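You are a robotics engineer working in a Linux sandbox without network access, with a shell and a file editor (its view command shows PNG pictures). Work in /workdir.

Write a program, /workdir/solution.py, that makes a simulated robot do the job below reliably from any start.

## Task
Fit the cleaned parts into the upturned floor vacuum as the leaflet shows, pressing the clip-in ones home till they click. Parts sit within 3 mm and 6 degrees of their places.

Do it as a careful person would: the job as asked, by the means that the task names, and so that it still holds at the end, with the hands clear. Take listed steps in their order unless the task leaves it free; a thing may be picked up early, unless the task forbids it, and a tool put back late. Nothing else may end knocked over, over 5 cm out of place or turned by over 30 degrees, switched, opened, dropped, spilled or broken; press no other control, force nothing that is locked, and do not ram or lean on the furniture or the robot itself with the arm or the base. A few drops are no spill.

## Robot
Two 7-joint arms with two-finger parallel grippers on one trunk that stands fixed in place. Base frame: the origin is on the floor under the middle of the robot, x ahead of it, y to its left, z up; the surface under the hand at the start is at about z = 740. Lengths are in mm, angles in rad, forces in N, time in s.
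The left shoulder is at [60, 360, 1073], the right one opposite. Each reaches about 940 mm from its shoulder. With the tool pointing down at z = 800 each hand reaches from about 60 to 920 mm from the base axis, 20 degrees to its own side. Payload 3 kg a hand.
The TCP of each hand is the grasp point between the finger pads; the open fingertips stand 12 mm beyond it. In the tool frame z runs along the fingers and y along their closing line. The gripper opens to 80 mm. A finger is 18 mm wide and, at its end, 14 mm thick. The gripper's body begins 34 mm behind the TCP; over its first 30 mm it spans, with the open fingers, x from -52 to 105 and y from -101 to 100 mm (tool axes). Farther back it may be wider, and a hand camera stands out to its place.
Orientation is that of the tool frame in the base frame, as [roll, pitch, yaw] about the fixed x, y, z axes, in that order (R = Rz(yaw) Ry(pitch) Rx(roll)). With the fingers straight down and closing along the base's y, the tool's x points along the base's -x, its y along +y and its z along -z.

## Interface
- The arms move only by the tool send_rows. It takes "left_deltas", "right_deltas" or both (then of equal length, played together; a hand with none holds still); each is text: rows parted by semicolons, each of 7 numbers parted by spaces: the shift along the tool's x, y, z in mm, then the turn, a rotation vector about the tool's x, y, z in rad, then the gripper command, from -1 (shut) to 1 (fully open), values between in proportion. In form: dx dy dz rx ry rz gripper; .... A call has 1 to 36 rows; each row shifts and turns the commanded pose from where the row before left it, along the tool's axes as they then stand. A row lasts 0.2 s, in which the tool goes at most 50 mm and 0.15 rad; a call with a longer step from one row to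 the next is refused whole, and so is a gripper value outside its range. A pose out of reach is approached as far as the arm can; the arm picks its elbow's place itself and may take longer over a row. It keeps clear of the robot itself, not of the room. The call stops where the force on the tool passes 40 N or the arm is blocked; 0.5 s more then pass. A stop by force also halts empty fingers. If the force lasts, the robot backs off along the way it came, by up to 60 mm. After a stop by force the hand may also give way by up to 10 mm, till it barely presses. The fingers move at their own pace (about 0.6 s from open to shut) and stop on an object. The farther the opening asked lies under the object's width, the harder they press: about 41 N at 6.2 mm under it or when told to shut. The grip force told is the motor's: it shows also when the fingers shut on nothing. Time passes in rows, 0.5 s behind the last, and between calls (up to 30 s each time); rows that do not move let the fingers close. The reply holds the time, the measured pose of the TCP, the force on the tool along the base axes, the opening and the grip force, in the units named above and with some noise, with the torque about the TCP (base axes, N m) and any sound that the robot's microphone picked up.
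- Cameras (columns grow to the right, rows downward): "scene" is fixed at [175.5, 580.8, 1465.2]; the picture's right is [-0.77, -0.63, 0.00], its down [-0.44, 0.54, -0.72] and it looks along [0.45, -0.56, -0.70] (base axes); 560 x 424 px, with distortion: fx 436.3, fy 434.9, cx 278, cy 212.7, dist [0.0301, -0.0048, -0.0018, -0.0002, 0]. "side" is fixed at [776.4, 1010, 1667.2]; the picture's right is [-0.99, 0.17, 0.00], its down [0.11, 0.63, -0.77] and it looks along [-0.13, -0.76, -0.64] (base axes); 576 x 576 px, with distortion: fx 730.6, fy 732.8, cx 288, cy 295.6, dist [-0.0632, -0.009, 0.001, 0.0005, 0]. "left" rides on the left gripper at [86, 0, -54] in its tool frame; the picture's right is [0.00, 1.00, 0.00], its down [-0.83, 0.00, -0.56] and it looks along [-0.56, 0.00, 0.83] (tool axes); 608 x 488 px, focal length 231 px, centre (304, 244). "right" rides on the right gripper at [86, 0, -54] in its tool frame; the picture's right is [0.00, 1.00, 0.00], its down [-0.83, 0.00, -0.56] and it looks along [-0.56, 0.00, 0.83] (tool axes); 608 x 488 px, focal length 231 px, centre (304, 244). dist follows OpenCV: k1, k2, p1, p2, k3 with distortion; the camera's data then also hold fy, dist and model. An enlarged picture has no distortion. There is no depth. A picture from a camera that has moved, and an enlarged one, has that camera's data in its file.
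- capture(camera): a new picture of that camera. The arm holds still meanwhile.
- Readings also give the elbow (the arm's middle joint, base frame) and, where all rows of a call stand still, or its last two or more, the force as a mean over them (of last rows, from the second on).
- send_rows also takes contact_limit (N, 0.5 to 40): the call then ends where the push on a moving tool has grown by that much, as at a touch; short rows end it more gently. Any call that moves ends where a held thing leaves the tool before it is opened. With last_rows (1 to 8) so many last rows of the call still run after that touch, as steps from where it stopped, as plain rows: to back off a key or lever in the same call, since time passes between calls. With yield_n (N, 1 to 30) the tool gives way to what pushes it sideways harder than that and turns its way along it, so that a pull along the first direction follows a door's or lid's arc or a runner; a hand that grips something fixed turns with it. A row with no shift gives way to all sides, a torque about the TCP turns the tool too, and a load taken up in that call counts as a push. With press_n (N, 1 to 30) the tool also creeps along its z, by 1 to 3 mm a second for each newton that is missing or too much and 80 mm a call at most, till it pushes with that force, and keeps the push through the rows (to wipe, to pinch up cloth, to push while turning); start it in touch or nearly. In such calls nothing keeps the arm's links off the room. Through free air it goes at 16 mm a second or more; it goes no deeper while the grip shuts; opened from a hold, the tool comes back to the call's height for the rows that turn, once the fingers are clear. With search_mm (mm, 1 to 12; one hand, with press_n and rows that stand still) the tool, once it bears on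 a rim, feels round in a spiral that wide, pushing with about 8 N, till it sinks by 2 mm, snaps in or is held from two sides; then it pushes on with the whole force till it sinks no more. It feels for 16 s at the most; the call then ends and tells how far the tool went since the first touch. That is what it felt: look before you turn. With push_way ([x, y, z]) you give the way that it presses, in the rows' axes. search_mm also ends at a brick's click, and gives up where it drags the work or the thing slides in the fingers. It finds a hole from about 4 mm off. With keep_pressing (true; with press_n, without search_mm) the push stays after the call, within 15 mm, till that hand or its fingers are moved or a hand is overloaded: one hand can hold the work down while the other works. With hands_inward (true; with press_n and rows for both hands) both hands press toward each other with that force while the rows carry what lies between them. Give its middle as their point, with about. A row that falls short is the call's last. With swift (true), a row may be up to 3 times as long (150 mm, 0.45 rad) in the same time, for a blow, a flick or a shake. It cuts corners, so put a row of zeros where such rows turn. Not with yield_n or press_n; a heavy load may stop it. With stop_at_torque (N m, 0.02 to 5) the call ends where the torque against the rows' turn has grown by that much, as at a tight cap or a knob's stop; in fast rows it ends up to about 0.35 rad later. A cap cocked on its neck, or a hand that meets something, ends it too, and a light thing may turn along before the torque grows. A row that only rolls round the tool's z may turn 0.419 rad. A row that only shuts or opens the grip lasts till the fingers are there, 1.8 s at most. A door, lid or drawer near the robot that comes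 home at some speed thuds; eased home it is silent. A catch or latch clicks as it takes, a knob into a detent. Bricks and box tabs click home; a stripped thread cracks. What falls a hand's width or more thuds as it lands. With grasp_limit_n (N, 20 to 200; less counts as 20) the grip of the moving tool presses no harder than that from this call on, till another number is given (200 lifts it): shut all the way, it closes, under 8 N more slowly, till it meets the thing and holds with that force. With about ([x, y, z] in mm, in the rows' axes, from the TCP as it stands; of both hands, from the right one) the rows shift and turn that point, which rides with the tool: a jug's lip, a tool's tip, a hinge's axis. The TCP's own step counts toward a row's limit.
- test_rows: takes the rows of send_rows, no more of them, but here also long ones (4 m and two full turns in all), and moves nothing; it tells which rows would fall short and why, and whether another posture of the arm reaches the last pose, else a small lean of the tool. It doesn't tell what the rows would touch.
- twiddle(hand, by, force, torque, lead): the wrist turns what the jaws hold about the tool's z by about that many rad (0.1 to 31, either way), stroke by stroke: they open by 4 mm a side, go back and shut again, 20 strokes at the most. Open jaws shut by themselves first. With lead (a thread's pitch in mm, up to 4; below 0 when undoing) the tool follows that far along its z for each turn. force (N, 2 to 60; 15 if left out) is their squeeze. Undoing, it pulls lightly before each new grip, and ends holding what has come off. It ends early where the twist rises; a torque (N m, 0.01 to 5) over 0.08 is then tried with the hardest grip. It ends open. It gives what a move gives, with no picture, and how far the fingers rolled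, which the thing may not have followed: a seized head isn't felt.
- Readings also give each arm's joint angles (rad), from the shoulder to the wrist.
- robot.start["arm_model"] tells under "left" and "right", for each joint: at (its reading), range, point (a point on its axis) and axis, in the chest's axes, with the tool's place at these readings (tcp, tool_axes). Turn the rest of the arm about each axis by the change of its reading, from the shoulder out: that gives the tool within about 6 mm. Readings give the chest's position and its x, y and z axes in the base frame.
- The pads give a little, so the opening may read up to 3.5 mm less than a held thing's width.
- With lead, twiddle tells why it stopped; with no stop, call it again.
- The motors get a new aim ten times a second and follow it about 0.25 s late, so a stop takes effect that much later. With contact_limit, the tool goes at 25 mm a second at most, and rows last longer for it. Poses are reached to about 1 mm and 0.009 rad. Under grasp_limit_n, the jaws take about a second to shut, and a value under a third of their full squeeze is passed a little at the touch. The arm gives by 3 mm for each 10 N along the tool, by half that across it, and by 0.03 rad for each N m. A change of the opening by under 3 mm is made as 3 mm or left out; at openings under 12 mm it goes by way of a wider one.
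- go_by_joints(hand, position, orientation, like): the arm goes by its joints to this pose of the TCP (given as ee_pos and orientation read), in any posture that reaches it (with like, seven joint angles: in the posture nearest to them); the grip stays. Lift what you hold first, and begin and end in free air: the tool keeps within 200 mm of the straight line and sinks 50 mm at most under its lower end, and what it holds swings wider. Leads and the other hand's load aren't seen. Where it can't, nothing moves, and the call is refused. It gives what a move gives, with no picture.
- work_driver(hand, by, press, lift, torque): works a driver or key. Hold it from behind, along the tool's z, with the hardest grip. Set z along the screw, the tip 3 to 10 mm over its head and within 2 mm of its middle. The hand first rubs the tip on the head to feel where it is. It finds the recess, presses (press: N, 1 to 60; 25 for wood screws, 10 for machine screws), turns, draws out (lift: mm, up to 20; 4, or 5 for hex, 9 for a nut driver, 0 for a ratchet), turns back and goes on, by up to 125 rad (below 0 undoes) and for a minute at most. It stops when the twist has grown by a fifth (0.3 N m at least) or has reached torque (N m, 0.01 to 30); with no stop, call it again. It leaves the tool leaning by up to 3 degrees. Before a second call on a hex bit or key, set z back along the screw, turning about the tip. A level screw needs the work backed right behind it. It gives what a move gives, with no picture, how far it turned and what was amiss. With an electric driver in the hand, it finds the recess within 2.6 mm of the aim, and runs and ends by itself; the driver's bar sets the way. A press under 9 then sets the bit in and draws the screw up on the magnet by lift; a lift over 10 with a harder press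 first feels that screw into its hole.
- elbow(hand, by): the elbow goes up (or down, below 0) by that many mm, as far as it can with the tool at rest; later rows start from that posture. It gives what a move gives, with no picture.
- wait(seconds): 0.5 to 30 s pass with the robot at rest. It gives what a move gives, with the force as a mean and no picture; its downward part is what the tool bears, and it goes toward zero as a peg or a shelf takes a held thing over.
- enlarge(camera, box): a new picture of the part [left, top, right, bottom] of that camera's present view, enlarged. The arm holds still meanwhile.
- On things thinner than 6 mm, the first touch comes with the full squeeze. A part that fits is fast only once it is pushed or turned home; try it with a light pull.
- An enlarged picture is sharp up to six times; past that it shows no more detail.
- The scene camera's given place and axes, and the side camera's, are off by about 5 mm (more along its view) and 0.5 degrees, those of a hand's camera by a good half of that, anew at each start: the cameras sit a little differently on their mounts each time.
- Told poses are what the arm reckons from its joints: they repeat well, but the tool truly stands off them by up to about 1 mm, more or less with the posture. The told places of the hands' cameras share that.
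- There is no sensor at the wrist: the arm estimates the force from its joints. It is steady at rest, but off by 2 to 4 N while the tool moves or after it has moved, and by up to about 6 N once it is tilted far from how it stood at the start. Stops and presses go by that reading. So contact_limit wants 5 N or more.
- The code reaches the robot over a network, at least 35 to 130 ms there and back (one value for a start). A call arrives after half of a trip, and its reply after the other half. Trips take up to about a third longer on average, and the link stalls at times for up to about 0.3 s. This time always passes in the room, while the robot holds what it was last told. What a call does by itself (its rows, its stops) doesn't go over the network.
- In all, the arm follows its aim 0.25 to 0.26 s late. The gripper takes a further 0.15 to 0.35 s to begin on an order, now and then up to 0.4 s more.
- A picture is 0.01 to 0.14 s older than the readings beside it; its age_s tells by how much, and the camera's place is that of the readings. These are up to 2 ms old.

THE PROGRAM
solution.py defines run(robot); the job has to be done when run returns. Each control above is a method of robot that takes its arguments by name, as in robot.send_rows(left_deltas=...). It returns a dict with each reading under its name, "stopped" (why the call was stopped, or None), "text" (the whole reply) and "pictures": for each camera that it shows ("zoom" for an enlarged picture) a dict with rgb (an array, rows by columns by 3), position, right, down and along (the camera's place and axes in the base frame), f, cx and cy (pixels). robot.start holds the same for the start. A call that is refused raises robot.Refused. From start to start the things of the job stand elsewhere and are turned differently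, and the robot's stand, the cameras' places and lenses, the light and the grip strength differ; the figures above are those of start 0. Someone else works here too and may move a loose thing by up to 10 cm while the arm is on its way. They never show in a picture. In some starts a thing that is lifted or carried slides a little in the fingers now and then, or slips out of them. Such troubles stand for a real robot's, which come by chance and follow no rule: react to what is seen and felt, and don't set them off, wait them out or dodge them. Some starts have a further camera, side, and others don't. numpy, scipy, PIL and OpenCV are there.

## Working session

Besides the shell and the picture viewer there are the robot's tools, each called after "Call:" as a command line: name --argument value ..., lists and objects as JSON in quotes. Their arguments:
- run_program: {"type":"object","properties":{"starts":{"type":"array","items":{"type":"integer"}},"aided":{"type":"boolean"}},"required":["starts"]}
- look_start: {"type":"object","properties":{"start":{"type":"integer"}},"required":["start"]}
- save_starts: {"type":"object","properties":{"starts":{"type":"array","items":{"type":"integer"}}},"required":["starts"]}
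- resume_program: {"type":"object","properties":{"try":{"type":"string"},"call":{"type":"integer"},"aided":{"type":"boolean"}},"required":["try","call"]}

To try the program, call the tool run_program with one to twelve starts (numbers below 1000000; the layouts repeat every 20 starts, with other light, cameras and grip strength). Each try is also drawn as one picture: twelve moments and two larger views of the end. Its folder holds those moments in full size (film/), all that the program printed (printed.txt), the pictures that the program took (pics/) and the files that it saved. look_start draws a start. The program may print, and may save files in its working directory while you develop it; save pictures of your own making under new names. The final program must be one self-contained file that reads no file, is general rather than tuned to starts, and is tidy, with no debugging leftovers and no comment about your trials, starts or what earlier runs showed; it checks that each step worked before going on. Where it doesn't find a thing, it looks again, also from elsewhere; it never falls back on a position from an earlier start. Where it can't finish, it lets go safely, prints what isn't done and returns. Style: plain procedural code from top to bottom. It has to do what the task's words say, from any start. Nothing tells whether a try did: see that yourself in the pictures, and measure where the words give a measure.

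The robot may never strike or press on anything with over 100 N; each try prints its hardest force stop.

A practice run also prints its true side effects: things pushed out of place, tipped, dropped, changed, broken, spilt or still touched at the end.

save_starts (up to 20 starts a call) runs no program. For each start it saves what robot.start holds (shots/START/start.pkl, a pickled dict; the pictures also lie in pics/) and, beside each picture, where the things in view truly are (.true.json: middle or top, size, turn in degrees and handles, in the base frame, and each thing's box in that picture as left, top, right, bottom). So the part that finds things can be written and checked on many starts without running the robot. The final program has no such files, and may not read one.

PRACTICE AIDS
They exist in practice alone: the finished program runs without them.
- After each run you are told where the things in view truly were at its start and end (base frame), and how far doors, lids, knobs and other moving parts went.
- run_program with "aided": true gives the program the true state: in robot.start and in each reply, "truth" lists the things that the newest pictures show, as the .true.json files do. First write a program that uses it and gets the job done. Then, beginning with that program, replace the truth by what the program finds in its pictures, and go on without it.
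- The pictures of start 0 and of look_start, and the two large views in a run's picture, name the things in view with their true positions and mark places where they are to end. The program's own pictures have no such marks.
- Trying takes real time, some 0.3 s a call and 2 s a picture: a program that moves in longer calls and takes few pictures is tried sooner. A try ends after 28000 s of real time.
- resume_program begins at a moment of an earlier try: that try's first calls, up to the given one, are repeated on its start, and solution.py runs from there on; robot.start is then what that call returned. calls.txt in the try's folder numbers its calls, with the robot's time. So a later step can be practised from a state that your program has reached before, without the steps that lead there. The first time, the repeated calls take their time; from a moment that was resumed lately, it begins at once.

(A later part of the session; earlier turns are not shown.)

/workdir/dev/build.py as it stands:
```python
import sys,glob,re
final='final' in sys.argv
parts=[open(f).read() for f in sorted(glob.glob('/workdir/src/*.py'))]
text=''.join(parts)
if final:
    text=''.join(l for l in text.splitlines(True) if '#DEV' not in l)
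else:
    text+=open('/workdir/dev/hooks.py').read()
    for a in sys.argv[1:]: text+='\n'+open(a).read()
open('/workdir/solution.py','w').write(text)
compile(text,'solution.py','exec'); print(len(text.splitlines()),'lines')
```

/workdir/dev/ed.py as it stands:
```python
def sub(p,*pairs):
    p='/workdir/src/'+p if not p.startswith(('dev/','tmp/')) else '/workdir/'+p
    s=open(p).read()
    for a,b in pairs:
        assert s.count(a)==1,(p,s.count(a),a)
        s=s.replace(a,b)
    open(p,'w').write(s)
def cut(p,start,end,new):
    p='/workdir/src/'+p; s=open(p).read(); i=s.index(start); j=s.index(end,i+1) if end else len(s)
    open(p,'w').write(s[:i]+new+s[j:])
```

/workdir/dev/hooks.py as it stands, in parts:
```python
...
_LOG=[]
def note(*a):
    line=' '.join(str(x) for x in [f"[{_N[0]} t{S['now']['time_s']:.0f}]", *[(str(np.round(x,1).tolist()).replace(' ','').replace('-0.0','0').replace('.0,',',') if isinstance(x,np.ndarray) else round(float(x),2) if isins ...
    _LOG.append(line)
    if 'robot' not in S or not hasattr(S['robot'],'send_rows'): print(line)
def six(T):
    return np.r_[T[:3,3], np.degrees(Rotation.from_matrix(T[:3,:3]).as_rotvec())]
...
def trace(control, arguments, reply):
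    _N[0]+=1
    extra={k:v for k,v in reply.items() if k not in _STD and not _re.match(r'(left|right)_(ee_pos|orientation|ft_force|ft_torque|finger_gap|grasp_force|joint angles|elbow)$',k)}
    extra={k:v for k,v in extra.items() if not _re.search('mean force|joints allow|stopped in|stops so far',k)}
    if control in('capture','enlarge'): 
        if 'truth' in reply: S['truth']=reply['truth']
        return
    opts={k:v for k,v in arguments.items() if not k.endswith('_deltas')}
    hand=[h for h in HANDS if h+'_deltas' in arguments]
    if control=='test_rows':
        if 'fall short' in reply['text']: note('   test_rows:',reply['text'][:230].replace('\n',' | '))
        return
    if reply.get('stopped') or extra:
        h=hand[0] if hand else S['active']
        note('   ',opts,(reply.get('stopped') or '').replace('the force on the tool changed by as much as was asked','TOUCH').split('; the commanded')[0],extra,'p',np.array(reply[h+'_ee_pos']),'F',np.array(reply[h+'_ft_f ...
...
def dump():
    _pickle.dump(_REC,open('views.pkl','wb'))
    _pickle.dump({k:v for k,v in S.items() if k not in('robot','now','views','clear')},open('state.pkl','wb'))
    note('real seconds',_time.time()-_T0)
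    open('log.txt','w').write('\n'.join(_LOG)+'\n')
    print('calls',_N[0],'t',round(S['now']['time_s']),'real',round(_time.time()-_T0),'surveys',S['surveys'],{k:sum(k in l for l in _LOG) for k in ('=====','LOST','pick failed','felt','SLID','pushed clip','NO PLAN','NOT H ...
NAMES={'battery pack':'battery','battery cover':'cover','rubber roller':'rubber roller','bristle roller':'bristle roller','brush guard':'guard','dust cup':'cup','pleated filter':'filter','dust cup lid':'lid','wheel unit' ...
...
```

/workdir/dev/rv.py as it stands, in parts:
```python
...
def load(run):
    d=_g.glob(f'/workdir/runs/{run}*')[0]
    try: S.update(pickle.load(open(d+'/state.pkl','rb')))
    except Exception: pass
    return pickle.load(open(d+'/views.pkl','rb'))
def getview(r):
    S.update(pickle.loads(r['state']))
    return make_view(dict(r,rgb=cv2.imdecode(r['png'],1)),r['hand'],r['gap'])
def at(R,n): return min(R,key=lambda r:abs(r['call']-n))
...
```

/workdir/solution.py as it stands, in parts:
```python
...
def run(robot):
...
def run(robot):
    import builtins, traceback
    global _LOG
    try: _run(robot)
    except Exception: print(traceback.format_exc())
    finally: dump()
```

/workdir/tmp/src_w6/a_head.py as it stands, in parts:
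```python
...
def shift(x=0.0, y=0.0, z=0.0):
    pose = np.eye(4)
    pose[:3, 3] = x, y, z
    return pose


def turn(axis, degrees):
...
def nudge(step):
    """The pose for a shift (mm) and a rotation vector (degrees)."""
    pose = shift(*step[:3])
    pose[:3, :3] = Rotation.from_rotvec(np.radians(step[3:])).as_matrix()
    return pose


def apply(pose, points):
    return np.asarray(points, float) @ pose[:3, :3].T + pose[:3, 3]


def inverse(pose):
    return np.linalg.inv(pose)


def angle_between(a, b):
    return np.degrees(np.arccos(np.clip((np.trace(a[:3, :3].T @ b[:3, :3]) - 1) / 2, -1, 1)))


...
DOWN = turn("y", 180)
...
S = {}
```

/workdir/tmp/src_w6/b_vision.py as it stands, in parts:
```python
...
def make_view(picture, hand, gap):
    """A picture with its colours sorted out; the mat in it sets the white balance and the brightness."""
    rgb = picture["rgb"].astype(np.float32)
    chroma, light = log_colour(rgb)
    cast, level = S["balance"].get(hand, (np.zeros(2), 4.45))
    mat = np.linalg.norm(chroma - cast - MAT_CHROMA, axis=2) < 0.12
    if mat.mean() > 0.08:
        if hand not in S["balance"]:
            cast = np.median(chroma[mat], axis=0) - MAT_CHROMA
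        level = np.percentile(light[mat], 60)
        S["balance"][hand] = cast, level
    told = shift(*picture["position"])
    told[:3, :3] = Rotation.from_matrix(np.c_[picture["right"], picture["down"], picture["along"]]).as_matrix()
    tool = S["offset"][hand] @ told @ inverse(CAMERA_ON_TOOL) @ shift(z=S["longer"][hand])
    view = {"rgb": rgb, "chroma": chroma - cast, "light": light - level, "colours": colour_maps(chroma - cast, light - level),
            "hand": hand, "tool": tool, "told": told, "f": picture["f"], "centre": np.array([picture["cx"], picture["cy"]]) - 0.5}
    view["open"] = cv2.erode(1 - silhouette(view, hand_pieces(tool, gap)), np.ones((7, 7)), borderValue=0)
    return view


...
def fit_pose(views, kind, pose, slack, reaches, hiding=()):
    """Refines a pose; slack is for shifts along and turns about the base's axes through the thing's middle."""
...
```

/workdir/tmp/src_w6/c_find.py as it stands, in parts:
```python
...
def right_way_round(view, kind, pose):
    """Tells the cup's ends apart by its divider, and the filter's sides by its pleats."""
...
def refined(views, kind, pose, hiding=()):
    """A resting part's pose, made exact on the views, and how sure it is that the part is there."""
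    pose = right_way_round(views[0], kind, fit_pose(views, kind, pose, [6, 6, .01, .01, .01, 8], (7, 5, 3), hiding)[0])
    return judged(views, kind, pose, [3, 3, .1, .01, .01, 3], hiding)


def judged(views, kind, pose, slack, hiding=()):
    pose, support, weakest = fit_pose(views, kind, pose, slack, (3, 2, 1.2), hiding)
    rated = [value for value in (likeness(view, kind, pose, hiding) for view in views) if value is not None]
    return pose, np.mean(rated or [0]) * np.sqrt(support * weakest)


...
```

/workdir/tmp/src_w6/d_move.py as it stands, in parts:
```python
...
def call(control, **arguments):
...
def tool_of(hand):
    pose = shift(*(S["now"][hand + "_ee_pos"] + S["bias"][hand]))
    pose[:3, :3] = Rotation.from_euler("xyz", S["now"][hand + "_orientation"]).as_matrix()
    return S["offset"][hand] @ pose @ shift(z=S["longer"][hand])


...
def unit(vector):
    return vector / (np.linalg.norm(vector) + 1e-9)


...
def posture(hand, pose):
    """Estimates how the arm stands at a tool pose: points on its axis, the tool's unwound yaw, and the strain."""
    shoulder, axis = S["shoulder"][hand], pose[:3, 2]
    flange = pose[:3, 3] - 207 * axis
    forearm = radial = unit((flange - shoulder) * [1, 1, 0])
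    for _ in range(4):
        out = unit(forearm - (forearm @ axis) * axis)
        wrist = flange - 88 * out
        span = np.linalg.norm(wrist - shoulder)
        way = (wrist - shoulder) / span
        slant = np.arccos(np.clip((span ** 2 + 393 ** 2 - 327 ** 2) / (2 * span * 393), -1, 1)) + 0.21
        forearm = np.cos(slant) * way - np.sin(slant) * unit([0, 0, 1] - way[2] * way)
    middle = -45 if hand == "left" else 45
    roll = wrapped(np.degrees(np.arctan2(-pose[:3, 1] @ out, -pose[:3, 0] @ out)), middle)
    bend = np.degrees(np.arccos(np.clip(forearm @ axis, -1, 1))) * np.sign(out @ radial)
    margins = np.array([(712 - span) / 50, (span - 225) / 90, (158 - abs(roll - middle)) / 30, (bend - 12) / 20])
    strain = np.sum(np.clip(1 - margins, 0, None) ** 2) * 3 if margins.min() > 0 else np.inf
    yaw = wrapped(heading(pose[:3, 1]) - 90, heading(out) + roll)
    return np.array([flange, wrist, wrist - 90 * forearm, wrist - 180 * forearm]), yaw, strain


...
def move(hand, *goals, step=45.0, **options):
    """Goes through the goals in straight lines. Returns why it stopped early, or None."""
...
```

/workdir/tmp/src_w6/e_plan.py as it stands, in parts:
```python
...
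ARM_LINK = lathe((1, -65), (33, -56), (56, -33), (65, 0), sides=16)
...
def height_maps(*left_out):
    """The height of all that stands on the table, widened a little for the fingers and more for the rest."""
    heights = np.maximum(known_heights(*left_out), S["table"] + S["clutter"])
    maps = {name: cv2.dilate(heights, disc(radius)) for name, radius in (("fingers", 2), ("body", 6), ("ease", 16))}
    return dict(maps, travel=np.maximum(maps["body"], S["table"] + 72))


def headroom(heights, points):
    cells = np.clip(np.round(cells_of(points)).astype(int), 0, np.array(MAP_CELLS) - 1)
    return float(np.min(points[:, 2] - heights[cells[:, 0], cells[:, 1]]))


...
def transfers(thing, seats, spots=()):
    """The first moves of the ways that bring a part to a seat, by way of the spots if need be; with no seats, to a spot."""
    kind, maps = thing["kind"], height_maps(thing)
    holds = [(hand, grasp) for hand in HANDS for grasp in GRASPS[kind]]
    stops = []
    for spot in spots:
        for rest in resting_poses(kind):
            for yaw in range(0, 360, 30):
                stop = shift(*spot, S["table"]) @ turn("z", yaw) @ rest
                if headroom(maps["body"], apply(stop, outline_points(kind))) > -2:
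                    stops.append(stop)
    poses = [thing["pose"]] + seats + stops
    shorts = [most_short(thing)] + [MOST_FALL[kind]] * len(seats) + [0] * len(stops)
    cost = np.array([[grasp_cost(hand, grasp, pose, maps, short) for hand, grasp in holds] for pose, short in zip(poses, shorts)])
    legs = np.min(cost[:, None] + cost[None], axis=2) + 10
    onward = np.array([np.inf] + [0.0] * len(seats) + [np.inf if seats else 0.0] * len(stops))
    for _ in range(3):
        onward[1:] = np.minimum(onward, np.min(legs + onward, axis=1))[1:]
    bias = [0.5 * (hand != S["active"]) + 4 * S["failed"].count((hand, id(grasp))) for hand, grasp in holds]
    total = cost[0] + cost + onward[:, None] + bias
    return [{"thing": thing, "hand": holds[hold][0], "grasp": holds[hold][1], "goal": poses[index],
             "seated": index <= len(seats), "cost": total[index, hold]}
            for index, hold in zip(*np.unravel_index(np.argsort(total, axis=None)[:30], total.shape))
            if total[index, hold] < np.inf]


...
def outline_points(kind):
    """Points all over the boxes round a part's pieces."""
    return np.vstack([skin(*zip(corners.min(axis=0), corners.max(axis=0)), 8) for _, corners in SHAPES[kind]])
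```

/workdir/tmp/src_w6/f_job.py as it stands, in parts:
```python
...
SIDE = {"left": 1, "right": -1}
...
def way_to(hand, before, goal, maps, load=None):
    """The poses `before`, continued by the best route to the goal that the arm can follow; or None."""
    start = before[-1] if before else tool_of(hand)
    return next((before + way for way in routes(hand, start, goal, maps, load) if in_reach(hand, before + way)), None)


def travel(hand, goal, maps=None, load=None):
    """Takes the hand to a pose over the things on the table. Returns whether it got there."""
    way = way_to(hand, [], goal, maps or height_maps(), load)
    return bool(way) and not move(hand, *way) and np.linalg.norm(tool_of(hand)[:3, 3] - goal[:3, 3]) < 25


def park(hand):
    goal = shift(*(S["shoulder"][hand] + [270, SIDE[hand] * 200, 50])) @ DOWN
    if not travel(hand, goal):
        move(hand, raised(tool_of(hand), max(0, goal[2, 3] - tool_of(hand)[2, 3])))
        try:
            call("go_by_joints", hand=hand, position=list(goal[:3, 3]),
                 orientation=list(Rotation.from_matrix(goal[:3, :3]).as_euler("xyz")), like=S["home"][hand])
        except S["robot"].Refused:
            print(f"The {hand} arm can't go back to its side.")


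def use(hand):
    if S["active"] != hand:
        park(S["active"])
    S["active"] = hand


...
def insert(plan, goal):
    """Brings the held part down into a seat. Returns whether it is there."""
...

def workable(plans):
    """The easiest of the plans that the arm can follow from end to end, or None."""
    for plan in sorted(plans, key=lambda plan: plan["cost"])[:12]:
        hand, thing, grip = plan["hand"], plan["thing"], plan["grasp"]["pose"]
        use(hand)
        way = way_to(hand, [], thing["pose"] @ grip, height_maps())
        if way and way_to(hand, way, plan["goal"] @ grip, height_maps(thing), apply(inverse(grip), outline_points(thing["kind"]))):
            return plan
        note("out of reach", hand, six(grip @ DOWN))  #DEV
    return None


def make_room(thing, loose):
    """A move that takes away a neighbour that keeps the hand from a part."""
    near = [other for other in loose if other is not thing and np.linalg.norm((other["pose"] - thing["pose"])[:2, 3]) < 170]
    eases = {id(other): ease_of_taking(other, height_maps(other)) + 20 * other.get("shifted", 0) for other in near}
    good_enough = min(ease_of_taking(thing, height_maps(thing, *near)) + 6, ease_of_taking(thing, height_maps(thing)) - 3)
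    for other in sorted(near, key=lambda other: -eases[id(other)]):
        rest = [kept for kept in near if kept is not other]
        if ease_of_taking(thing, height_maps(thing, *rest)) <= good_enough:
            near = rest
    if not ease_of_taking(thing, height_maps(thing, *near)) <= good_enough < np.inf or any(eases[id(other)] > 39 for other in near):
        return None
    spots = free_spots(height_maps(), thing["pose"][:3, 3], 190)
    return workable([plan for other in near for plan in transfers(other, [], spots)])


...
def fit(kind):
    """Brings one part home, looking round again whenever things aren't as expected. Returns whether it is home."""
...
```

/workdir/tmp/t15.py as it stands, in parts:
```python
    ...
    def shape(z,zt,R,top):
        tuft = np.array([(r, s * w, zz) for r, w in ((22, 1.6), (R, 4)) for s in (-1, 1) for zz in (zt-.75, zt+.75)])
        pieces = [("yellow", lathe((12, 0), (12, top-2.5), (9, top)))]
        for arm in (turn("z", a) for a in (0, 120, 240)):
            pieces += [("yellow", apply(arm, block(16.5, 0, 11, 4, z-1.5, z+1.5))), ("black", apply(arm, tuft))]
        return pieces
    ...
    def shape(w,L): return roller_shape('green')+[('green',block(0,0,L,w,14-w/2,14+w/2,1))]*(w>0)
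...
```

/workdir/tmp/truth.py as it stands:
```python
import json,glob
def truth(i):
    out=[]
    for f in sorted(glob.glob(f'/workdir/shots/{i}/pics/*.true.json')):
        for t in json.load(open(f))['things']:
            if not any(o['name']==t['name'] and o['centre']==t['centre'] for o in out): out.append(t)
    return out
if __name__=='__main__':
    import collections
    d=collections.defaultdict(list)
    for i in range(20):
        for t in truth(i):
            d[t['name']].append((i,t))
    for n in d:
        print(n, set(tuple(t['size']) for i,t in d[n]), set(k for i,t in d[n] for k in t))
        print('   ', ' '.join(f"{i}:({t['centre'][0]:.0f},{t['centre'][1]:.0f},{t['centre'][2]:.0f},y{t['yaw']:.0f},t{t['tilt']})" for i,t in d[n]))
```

View /workdir/tmp/a.png

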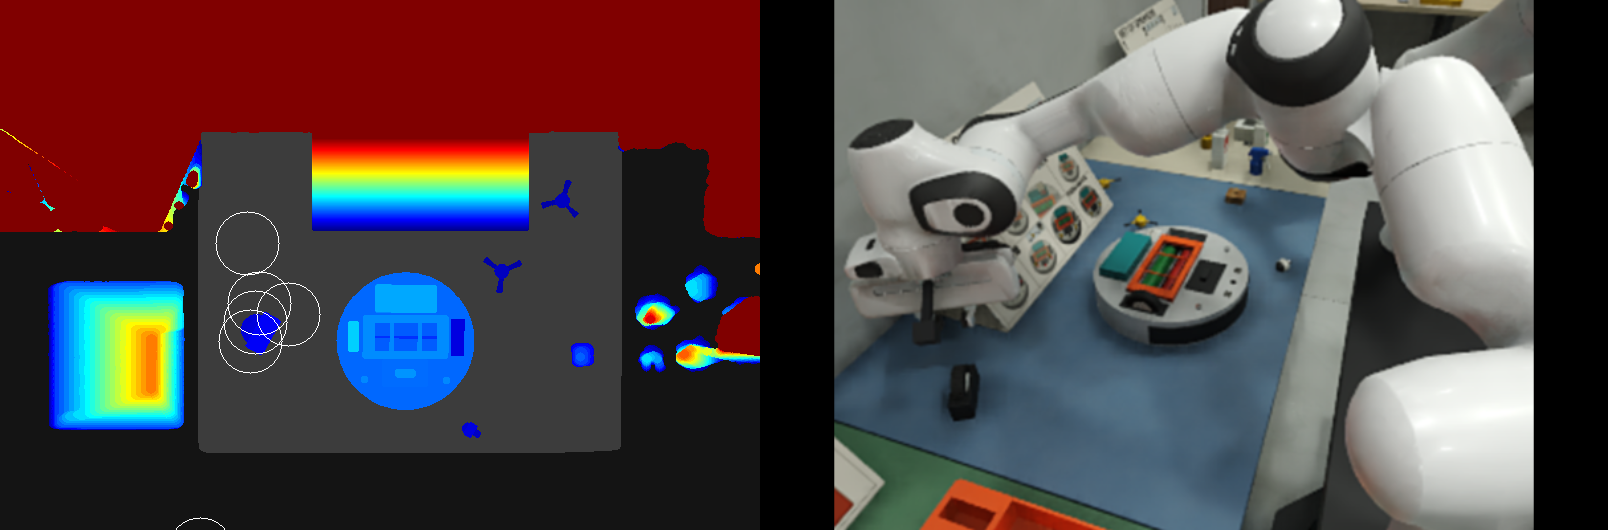

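```bash
cd /workdir && python3 - <<'E'
import sys; sys.path.insert(0,'dev')
from ed import *
sub('b_vision.py',
('''    """A picture with its colours sorted out; the mat in it sets the white balance and the brightness."""''',
 '''    """A picture with its colours sorted out; the mat sets the white balance, or till then the gripper's grey body."""'''),
('''    cast, level = S["balance"].get(hand, (np.zeros(2), 4.45))''',
 '''    cast, level = S["balance"].get(hand) or (np.median(chroma[-30:], axis=(0, 1)), 4.55)'''))
sub('c_find.py',
('''    pose = right_way_round(views[0], kind, fit_pose(views, kind, pose, [6, 6, .01, .01, .01, 8], (7, 5, 3), hiding)[0])
    return judged(views, kind, pose, [3, 3, .1, .01, .01, 3], hiding)
''','''    poses = [pose]
    if kind in ("wheel", "caster") and abs(pose[2, 2]) < 0.5:
        middle = 32 if kind == "wheel" else 19.5
        poses.append(pose @ shift(z=middle) @ turn("x", 180) @ shift(z=-middle))
    poses = [fit_pose(views, kind, pose, [6, 6, .01, .01, .01, 8], (7, 5, 3), hiding)[0] for pose in poses]
    return max((judged(views, kind, right_way_round(views[0], kind, pose), [3, 3, .1, .01, .01, 3], hiding) for pose in poses),
               key=lambda fit: fit[1])
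'''))
sub('e_plan.py',('np.argsort(total, axis=None)[:30]','np.argsort(total, axis=None)[:300]'))
sub('f_job.py',
('''shift(*(S["shoulder"][hand] + [270, SIDE[hand] * 200, 50])) @ DOWN''','''shift(*(S["shoulder"][hand] + [190, SIDE[hand] * 340, 60])) @ turn("z", SIDE[hand] * 30) @ DOWN'''))
cut('f_job.py','def workable(plans):','def make_room','''def workable(plans):
    """The easiest of the plans that the arm can follow from end to end, or None."""
    barred = []
    for plan in sorted(plans, key=lambda plan: plan["cost"]):
        hand, thing, grip = plan["hand"], plan["thing"], plan["grasp"]["pose"]
        tools = thing["pose"] @ grip, plan["goal"] @ grip
        if len(barred) > 11 or any(hand == other and angle_between(tool, pose) < 13 and np.linalg.norm((tool - pose)[:3, 3]) < 40
                                   for tool in tools for other, pose in barred):
            continue
        use(hand)
        way = way_to(hand, [], tools[0], height_maps())
        if way and way_to(hand, way, tools[1], height_maps(thing), apply(inverse(grip), outline_points(thing["kind"]))):
            return plan
        barred.append((hand, tools[1] if way else tools[0]))
        note("out of reach", hand, six(grip @ DOWN), bool(way))  #DEV
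    return None


''')
sub('dev/hooks.py',("'out of reach','thud')","'out of reach','thud','leant','passed its limit')"),
("    _N[0]+=1\n","    _N[0]+=1\n    if control!='test_rows' and 'left_ee_pos' in reply: _J.append((_N[0],control,{k:v for k,v in reply.items() if _re.search('ee_pos|orientation|joint|elbow|gap|time_s',k)}))\n"),
("_LOG=[]\n","_LOG=[]; _J=[]\n"),
("    _pickle.dump(_REC,open('views.pkl','wb'))\n","    _pickle.dump(_REC,open('views.pkl','wb')); _pickle.dump(_J,open('joints.pkl','wb'))\n"))
E
cat dev/ed.py; sed -n '/^def workable/,/^def make_room/p' src/f_job.py | tail -8
cat > dev/x4.py <<'E'
def _run(robot):
    S['now']=robot.start; S['surveys']=0
    print({k:v for k,v in robot.start.items() if k not in('pictures','text','arm_model')})
    for cam in ('scene','side','right'):
        try:
            p=robot.capture(camera=cam)['pictures'][cam]; cv2.imwrite(cam+'.png',p['rgb'][...,::-1])
        except Exception as e: print(cam,e)
    print(robot.wait(seconds=1)['text'])
E
python3 dev/build.py dev/x4.py
```

```text
def sub(p,*pairs):
    p='/workdir/src/'+p if not p.startswith(('dev/','tmp/')) else '/workdir/'+p
    s=open(p).read()
    for a,b in pairs:
        assert s.count(a)==1,(p,s.count(a),a)
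        s=s.replace(a,b)
    open(p,'w').write(s)
def cut(p,start,end,new):
    p='/workdir/src/'+p; s=open(p).read(); i=s.index(start); j=s.index(end,i+1) if end else len(s)
    open(p,'w').write(s[:i]+new+s[j:])
        if way and way_to(hand, way, tools[1], height_maps(thing), apply(inverse(grip), outline_points(thing["kind"]))):
            return plan
        barred.append((hand, tools[1] if way else tools[0]))
        note("out of reach", hand, six(grip @ DOWN), bool(way))  #DEV
    return None


def make_room(thing, loose):
1793 lines
```

Call:
resume_program --try "022_start115" --call 520

```text
start 115: the program ran to its end; ended at 770 s after 4 calls; force stops 0; side effects: none; picture: runs/023_start115/film.png
truly, at the start (base frame, mm): floor vacuum chassis middle [477.0, -51.0, 773.0], turned -91.0 degrees; bristle roller middle [294.0, 26.0, 754.0], turned -83.0 degrees; rubber roller middle [441.0, 244.0, 754.0], turned -95.0 degrees; battery pack middle [521.0, -282.0, 750.0], turned -86.0 degrees; dust cup middle [347.0, -434.0, 762.0], turned -105.0 degrees; pleated filter middle [344.0, -259.0, 757.0], turned -68.0 degrees; brush guard middle [550.0, 246.0, 746.0], turned -77.0 degrees; wheel unit middle [656.0, 125.0, 755.0], turned 0.0 degrees; wheel unit middle [348.0, 172.0, 755.0], turned 53.0 degrees; battery cover middle [517.0, -403.0, 747.0], turned -98.0 degrees; ball caster middle [299.0, -183.0, 752.0], turned 56.0 degrees; corner brush middle [620.0, -251.0, 748.0], turned -65.0 degrees; corner brush middle [766.0, -367.0, 748.0], turned -17.0 degrees; dust cup lid middle [428.0, -276.0, 746.0], turned -95.0 degrees; caster stand middle [449.0, -405.0, 749.0], turned -90.0 degrees; trigger head middle [427.0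, -545.0, 772.0], turned 0.0 degrees
truly, at the end (base frame, mm): floor vacuum chassis middle [477.0, -51.0, 773.0], turned -91.0 degrees; bristle roller middle [468.0, -50.0, 785.0], turned -91.0 degrees; rubber roller middle [502.0, -51.0, 785.0], turned -91.0 degrees; battery pack middle [413.0, -50.0, 784.0], turned -90.0 degrees; dust cup middle [562.0, -52.0, 784.0], turned -91.0 degrees; pleated filter middle [562.0, -88.0, 783.0], turned 89.0 degrees; brush guard middle [485.0, -51.0, 801.0], turned -91.0 degrees; wheel unit middle [681.0, 269.0, 770.0], turned -150.0 degrees; wheel unit middle [486.0, 53.0, 794.0], turned -91.0 degrees; battery cover middle [413.0, -50.0, 802.0], turned -91.0 degrees; ball caster middle [299.0, -183.0, 752.0], turned 56.0 degrees; corner brush middle [620.0, -251.0, 748.0], turned -65.0 degrees; corner brush middle [766.0, -367.0, 748.0], turned -17.0 degrees; dust cup lid middle [562.0, -52.0, 809.0], turned -91.0 degrees; cleaning caddy middle [449.0, 520.0, 761.0], turned -90.0 degrees; trigger head middle [427.0, -545.0, 772.0], turned 0.0 degrees
{'stopped': None, 'time_s': 768.0, 'left_ee_pos': [674.2, 265.3, 764.8], 'left_orientation': [-3.137, -0.932, 0.522], 'left_ft_force': [-2.1, -0.8, -0.9], 'left_mean force': [-2.02, -0.89, -1.26], 'left_ft_torque': [0.1, -0.47, 0.01], 'left_finger_gap': 80.0, 'left_grasp_force': 0.0, 'left_joint angles': [1.192, 1.234, -0.792, 2.1, 0.742, -0.278, -2.426], 'left_elbow': [231.9, 86.9, 1123.0], 'right_ee_pos': [331.3, -559.0, 1123.4], 'right_orientation': [3.14, 0.004, 3.141], 'right_ft_force': [-0.7, -2.6, -0.1], 'right_mean force': [-0.47, -2.4, -0.11], 'right_ft_torque': [0.33, 0.03, 0.13], 'right_finger_gap': 80.0, 'right_grasp_force': 0.0, 'right_joint angles': [-1.145, -0.778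, 0.415, 2.571, 0.3, 1.314, -0.918], 'right_elbow': [21.1, -193.1, 1351.1], "left joints allow a turn about the tool's z of": [3.491, -5.236], 'the left forearm leant on something, up to 28 N': '', 'chest position': [-0.7, -0.1, 1073.1], 'chest axes': [[1.0, 0.0, 0.0006], [0.0, 1.0, 0.0001], [-0.0006, -0.0001, 1.0]]}
time_s: 769.9
left_ee_pos: [674.2, 265.3, 764.8]
left_orientation: [-3.138, -0.932, 0.522]
left_ft_force: [-2.0, -0.8, -0.8]
left_mean force: [-2.03, -0.81, -0.92]
left_ft_torque: [0.11, -0.46, 0.02]
left_finger_gap: 80.0
left_grasp_force: 0.0
left_joint angles: [1.192, 1.234, -0.792, 2.1, 0.742, -0.278, -2.426]
left_elbow: [231.9, 86.9, 1123.0]
right_ee_pos: [331.3, -559.0, 1123.4]
right_orientation: [3.14, 0.004, 3.141]
right_ft_force: [-0.7, -2.4, -0.1]
right_mean force: [-0.64, -2.52, -0.07]
right_ft_torque: [0.3, 0.02, 0.13]
right_finger_gap: 80.0
right_grasp_force: 0.0
right_joint angles: [-1.145, -0.778, 0.415, 2.571, 0.3, 1.314, -0.918]
right_elbow: [21.1, -193.1, 1351.1]
the left forearm leant on something, up to 21 N
chest position: [-0.6, -0.1, 1073.1]
chest axes: [[1.0, 0.0, 0.0006], [0.0, 1.0, 0.0001], [-0.0006, -0.0001, 1.0]]
[0 t768] real seconds 426.63
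calls 0 t 768 real 427 surveys 0 {}
```

```bash
cd /workdir && ls runs/023_start115 runs/023_start115/film && python3 - <<'E'
import cv2,numpy as np,pickle,os
d='/workdir/runs/023_start115/'
ims=[cv2.imread(d+n) for n in ('scene.png','side.png','right.png') if os.path.exists(d+n)]
f=sorted(os.listdir(d+'film')); ims.append(cv2.imread(d+'film/'+f[-1]))
ims=[cv2.resize(i,None,fx=420/i.shape[0],fy=420/i.shape[0]) for i in ims]
cv2.imwrite('/workdir/tmp/a.png',np.hstack(ims))
s=pickle.load(open('/workdir/shots/0/start.pkl','rb')); print(s['arm_model'])
E
```

```text
runs/023_start115:
calls.txt
film
film.png
joints.pkl
log.txt
pics
printed.txt
right.png
scene.png
side.png
solution.py
state.pkl
views.pkl

runs/023_start115/film:
00_0s.png
01_24s.png
02_59s.png
03_113s.png
04_147s.png
05_186s.png
06_262s.png
07_324s.png
08_400s.png
09_497s.png
10_694s.png
11_770s.png
{'left': {'at': [0.32446, 0.00506, 0.10577, 2.0183, -0.0007, 1.11858, 0.43127], 'range': [[-2.86234, 2.86234], [-1.72788, 1.72788], [-2.86234, 2.86234], [0.10472, 3.03687], [-2.86234, 2.86234], [-0.57596, 3.12414], [-3.64774, 2.07694]], 'point': [[60.0, 360.0, 0.0], [60.0, 360.0, 0.0], [61.5, 359.5, 316.0], [136.5, 325.1, 315.6], [483.1, 165.9, 221.9], [483.1, 165.9, 221.9], [563.1, 129.2, 114.9]], 'axis': [[0.0, 0.0, -1.0], [0.3189, 0.9478, 0.0], [-0.0047, 0.0016, -1.0], [0.4171, 0.9088, -0.0005], [-0.8173, 0.3754, 0.4372], [0.4174, 0.9087, 0.0001], [0.0002, -0.0002, 1.0]], 'slides': [False, False, False, False, False, False, False], 'tcp': [563.0, 129.2, 14.9], 'tool_axes': [[-1.0, -0.0006, 0.0002], [-0.0006, 1.0, 0.0002], [-0.0002, 0.0002, -1.0]]}, 'right': {'at': [0.05707, -0.04643, 0.0267, 2.2869, 0.00279, 0.90024, 0.08325], 'range': [[-2.86234, 2.86234], [-1.72788, 1.72788], [-2.86234, 2.86234], [0.10472,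 3.03687], [-2.86234, 2.86234], [-0.57596, 3.12414], [-3.64774, 2.07694]], 'point': [[60.0, -360.0, 0.0], [60.0, -360.0, 0.0], [45.4, -360.8, 315.7], [127.5, -353.9, 319.5], [478.5, -324.7, 145.8], [478.5, -324.7, 145.8], [566.3, -317.4, 38.9]], 'axis': [[0.0, 0.0, 1.0], [-0.0571, 0.9984, 0.0], [-0.0463, -0.0026, 0.9989], [-0.0836, 0.9965, -0.0012], [0.7813, 0.0648, -0.6208], [-0.0818, 0.9966, 0.001], [0.0007, 0.0011, -1.0]], 'slides': [False, False, False, False, False, False, False], 'tcp': [566.4, -317.3, -61.1], 'tool_axes': [[-1.0, 0.0014, -0.0007], [0.0014, 1.0, 0.0011], [0.0007, 0.0011, -1.0]]}}
```

View /workdir/tmp/a.png

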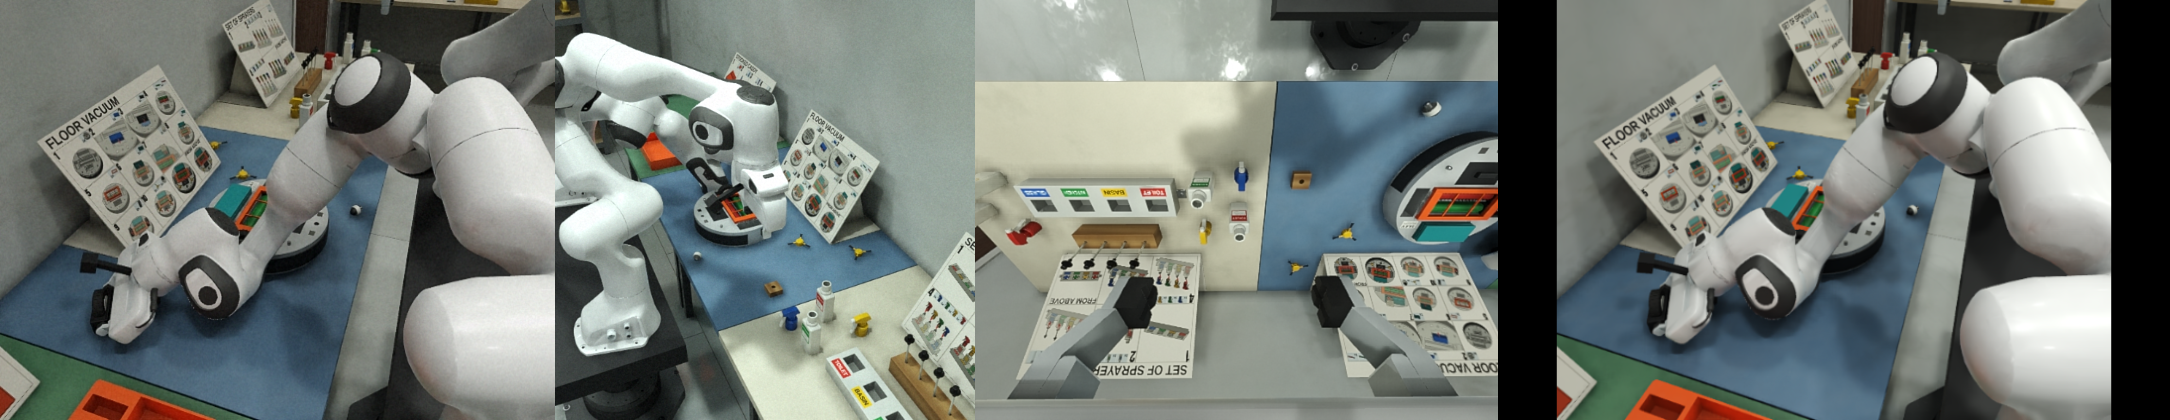

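```bash
cd /workdir && OMP_NUM_THREADS=1 python3 - <<'E'
exec(open('/workdir/dev/rv.py').read())
R=load('022_start115')
r=at(R,518); v=getview(r)
M=pickle.load(open('/workdir/shots/15/start.pkl','rb'))['arm_model']['left']
def fk(M,q):
    T=shift(z=1073); pts=[];axs=[]
    for a,p,ax,qq in zip(M['at'],M['point'],M['axis'],q):
        pts.append(apply(T,p)); axs.append(T[:3,:3]@ax)
        T=T@shift(*p)@nudge(np.r_[0,0,0,np.array(ax)*np.degrees(qq-a)])@shift(*-np.array(p))
    return np.array(pts),np.array(axs),apply(T,M['tcp'])
p,a,t=fk(M,[1.192, 1.234, -0.792, 2.1, 0.742, -0.278, -2.426])
print(p.round(),a.round(2),t.round())
maps=height_maps()
for k in (0,45,90,135,180): 
    c=p[4]+k*a[4]; print(k,c.round(),headroom(maps['body'],ARM_LINK+c))
E
```

```text
[[  60.  360. 1073.]
 [  60.  360. 1073.]
 [ 170.   83. 1177.]
 [ 232.   87. 1123.]
 [ 468.  212.  835.]
 [ 468.  212.  835.]
 [ 605.  225.  824.]] [[ 0.    0.   -1.  ]
 [ 0.93  0.37  0.  ]
 [-0.35  0.88 -0.33]
 [ 0.57  0.48  0.67]
 [-0.47 -0.48  0.74]
 [-0.04  0.85  0.53]
 [-0.69 -0.41  0.6 ]] [675. 266. 765.]
0 [468. 212. 835.] 8.080544003774321
45 [447. 190. 868.] 62.36579099720393
90 [426. 169. 901.] 95.62638893674466
135 [405. 147. 935.] 128.8869868762854
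180 [384. 125. 968.] 162.14758481582612
```

```bash
cd /workdir && python3 - <<'E'
import sys; sys.path.insert(0,'dev')
from ed import *
sub('d_move.py',
('''    """Estimates how the arm stands at a tool pose: points on its axis, the tool's unwound yaw, and the strain."""''',
 '''    """Estimates how the arm stands at a tool pose, elbow up: points inside it, the tool's unwound yaw, and the strain."""'''),
('''    return np.array([flange, wrist, wrist - 90 * forearm, wrist - 180 * forearm]), yaw, strain
''','''    side = 70 * np.cross(axis, out)
    return np.array([flange, wrist + side, wrist - side, wrist - 90 * forearm, wrist - 180 * forearm]), yaw, strain


def keep_elbow_up(hand):
    """Lifts an elbow that has swung aside. Returns whether the wrist is bent the usual way, which keeps it off the table."""
    shoulder, tool = S["shoulder"][hand], tool_of(hand)
    aside = (S["now"][hand + "_elbow"] - shoulder) @ unit(np.cross([0, 0, 1], posture(hand, tool)[0][1:3].mean(axis=0) - shoulder))
    if abs(aside) > 70:
        before = S["now"][hand + "_elbow"], S["now"][hand + "_joint angles"]  #DEV
        call("elbow", hand=hand, by=200)
        note("ELBOW", aside, np.array(before[0]), np.array(S["now"][hand + "_elbow"]), before[1][4:6], S["now"][hand + "_joint angles"][4:6], (tool_of(hand) - tool)[:3, 3])  #DEV
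    return S["now"][hand + "_joint angles"][5] > 0.05
'''))
cut('f_job.py','def travel(','def park','''def travel(hand, goal, maps=None, load=None):
    """Takes the hand to a pose over the things on the table. Returns whether it got there."""
    way = way_to(hand, [], goal, maps or height_maps(), load)
    if not way:
        return False
    leaning = goal[2, 2] > -0.88 and angle_between(tool_of(hand), goal) > 25
    for leg in (way[:2], way[2:3], way[3:4], way[4:]) if leaning else (way,):
        if move(hand, *leg):
            return False
        usual = keep_elbow_up(hand)
    note("FLIPPED" * (not usual))  #DEV
    return (usual or goal[2, 2] < -0.95) and np.linalg.norm(tool_of(hand)[:3, 3] - goal[:3, 3]) < 25


''')
sub('dev/hooks.py',("'leant',","'leant','ELBOW','FLIPPED',"),("def note(*a):\n","def note(*a):\n    if a==('',): return\n"))
E
sed -i "s/    if a==('',): return/    if len(a)==1 and isinstance(a[0],str) and not a[0]: return/" dev/hooks.py
(OMP_NUM_THREADS=1 python3 dev/sim.py 0 1 2 3 4 5 6 7 8 9 > tmp/sim_a.txt 2>&1 & OMP_NUM_THREADS=1 python3 dev/sim.py 10 11 12 13 14 15 16 17 18 19 > tmp/sim_b.txt 2>&1; wait); cat tmp/sim_a.txt tmp/sim_b.txt
```

```text
0 whee>15 whee>23 whee>13 (18s)
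1 whee>13 whee>24 whee>14 (15s)
2 whee~-6 whee>26 whee>13 cast>12 (15s)
3 whee>23 whee>13 whee>26 whee>13 cast>24 (24s)
4 whee>14 whee>29 whee>13 (15s)
5 whee>23 whee>13 whee>27 whee>14 cast>15 (24s)
6 whee>26 whee>13 whee>34 whee>13 (21s)
7 whee>14 whee>24 whee>13 cast>12 (23s)
8 whee>23 whee>13 whee>26 whee>13 (29s)
9 whee>18 whee>27 whee>14 cast>12 (22s)
10 whee>14 whee>24 whee>13 cast>18 (23s)
11 whee>25 whee>13 whee>25 whee>13 (26s)
12 bris=14 guar~-7 whee>13 whee>23 whee>13 (23s)
13 whee>13 whee>30 whee>13 (14s)
14 filt~1 whee>13 whee>23 whee>13 cast>19 (24s)
15 whee>13 whee>23 whee>13 cast>12 (27s)
16 whee>26 whee>14 cast>11 (12s)
17 batt=18 whee>13 whee>26 whee>14 (19s)
18 whee>23 whee>13 whee>26 whee>13 brus~-8 (29s)
19 whee>14 whee>24 whee>13 (17s)
```

```bash
cd /workdir && python3 dev/build.py final && cp solution.py tmp/final_check.py && python3 dev/build.py
```

```text
1703 lines
1805 lines
```

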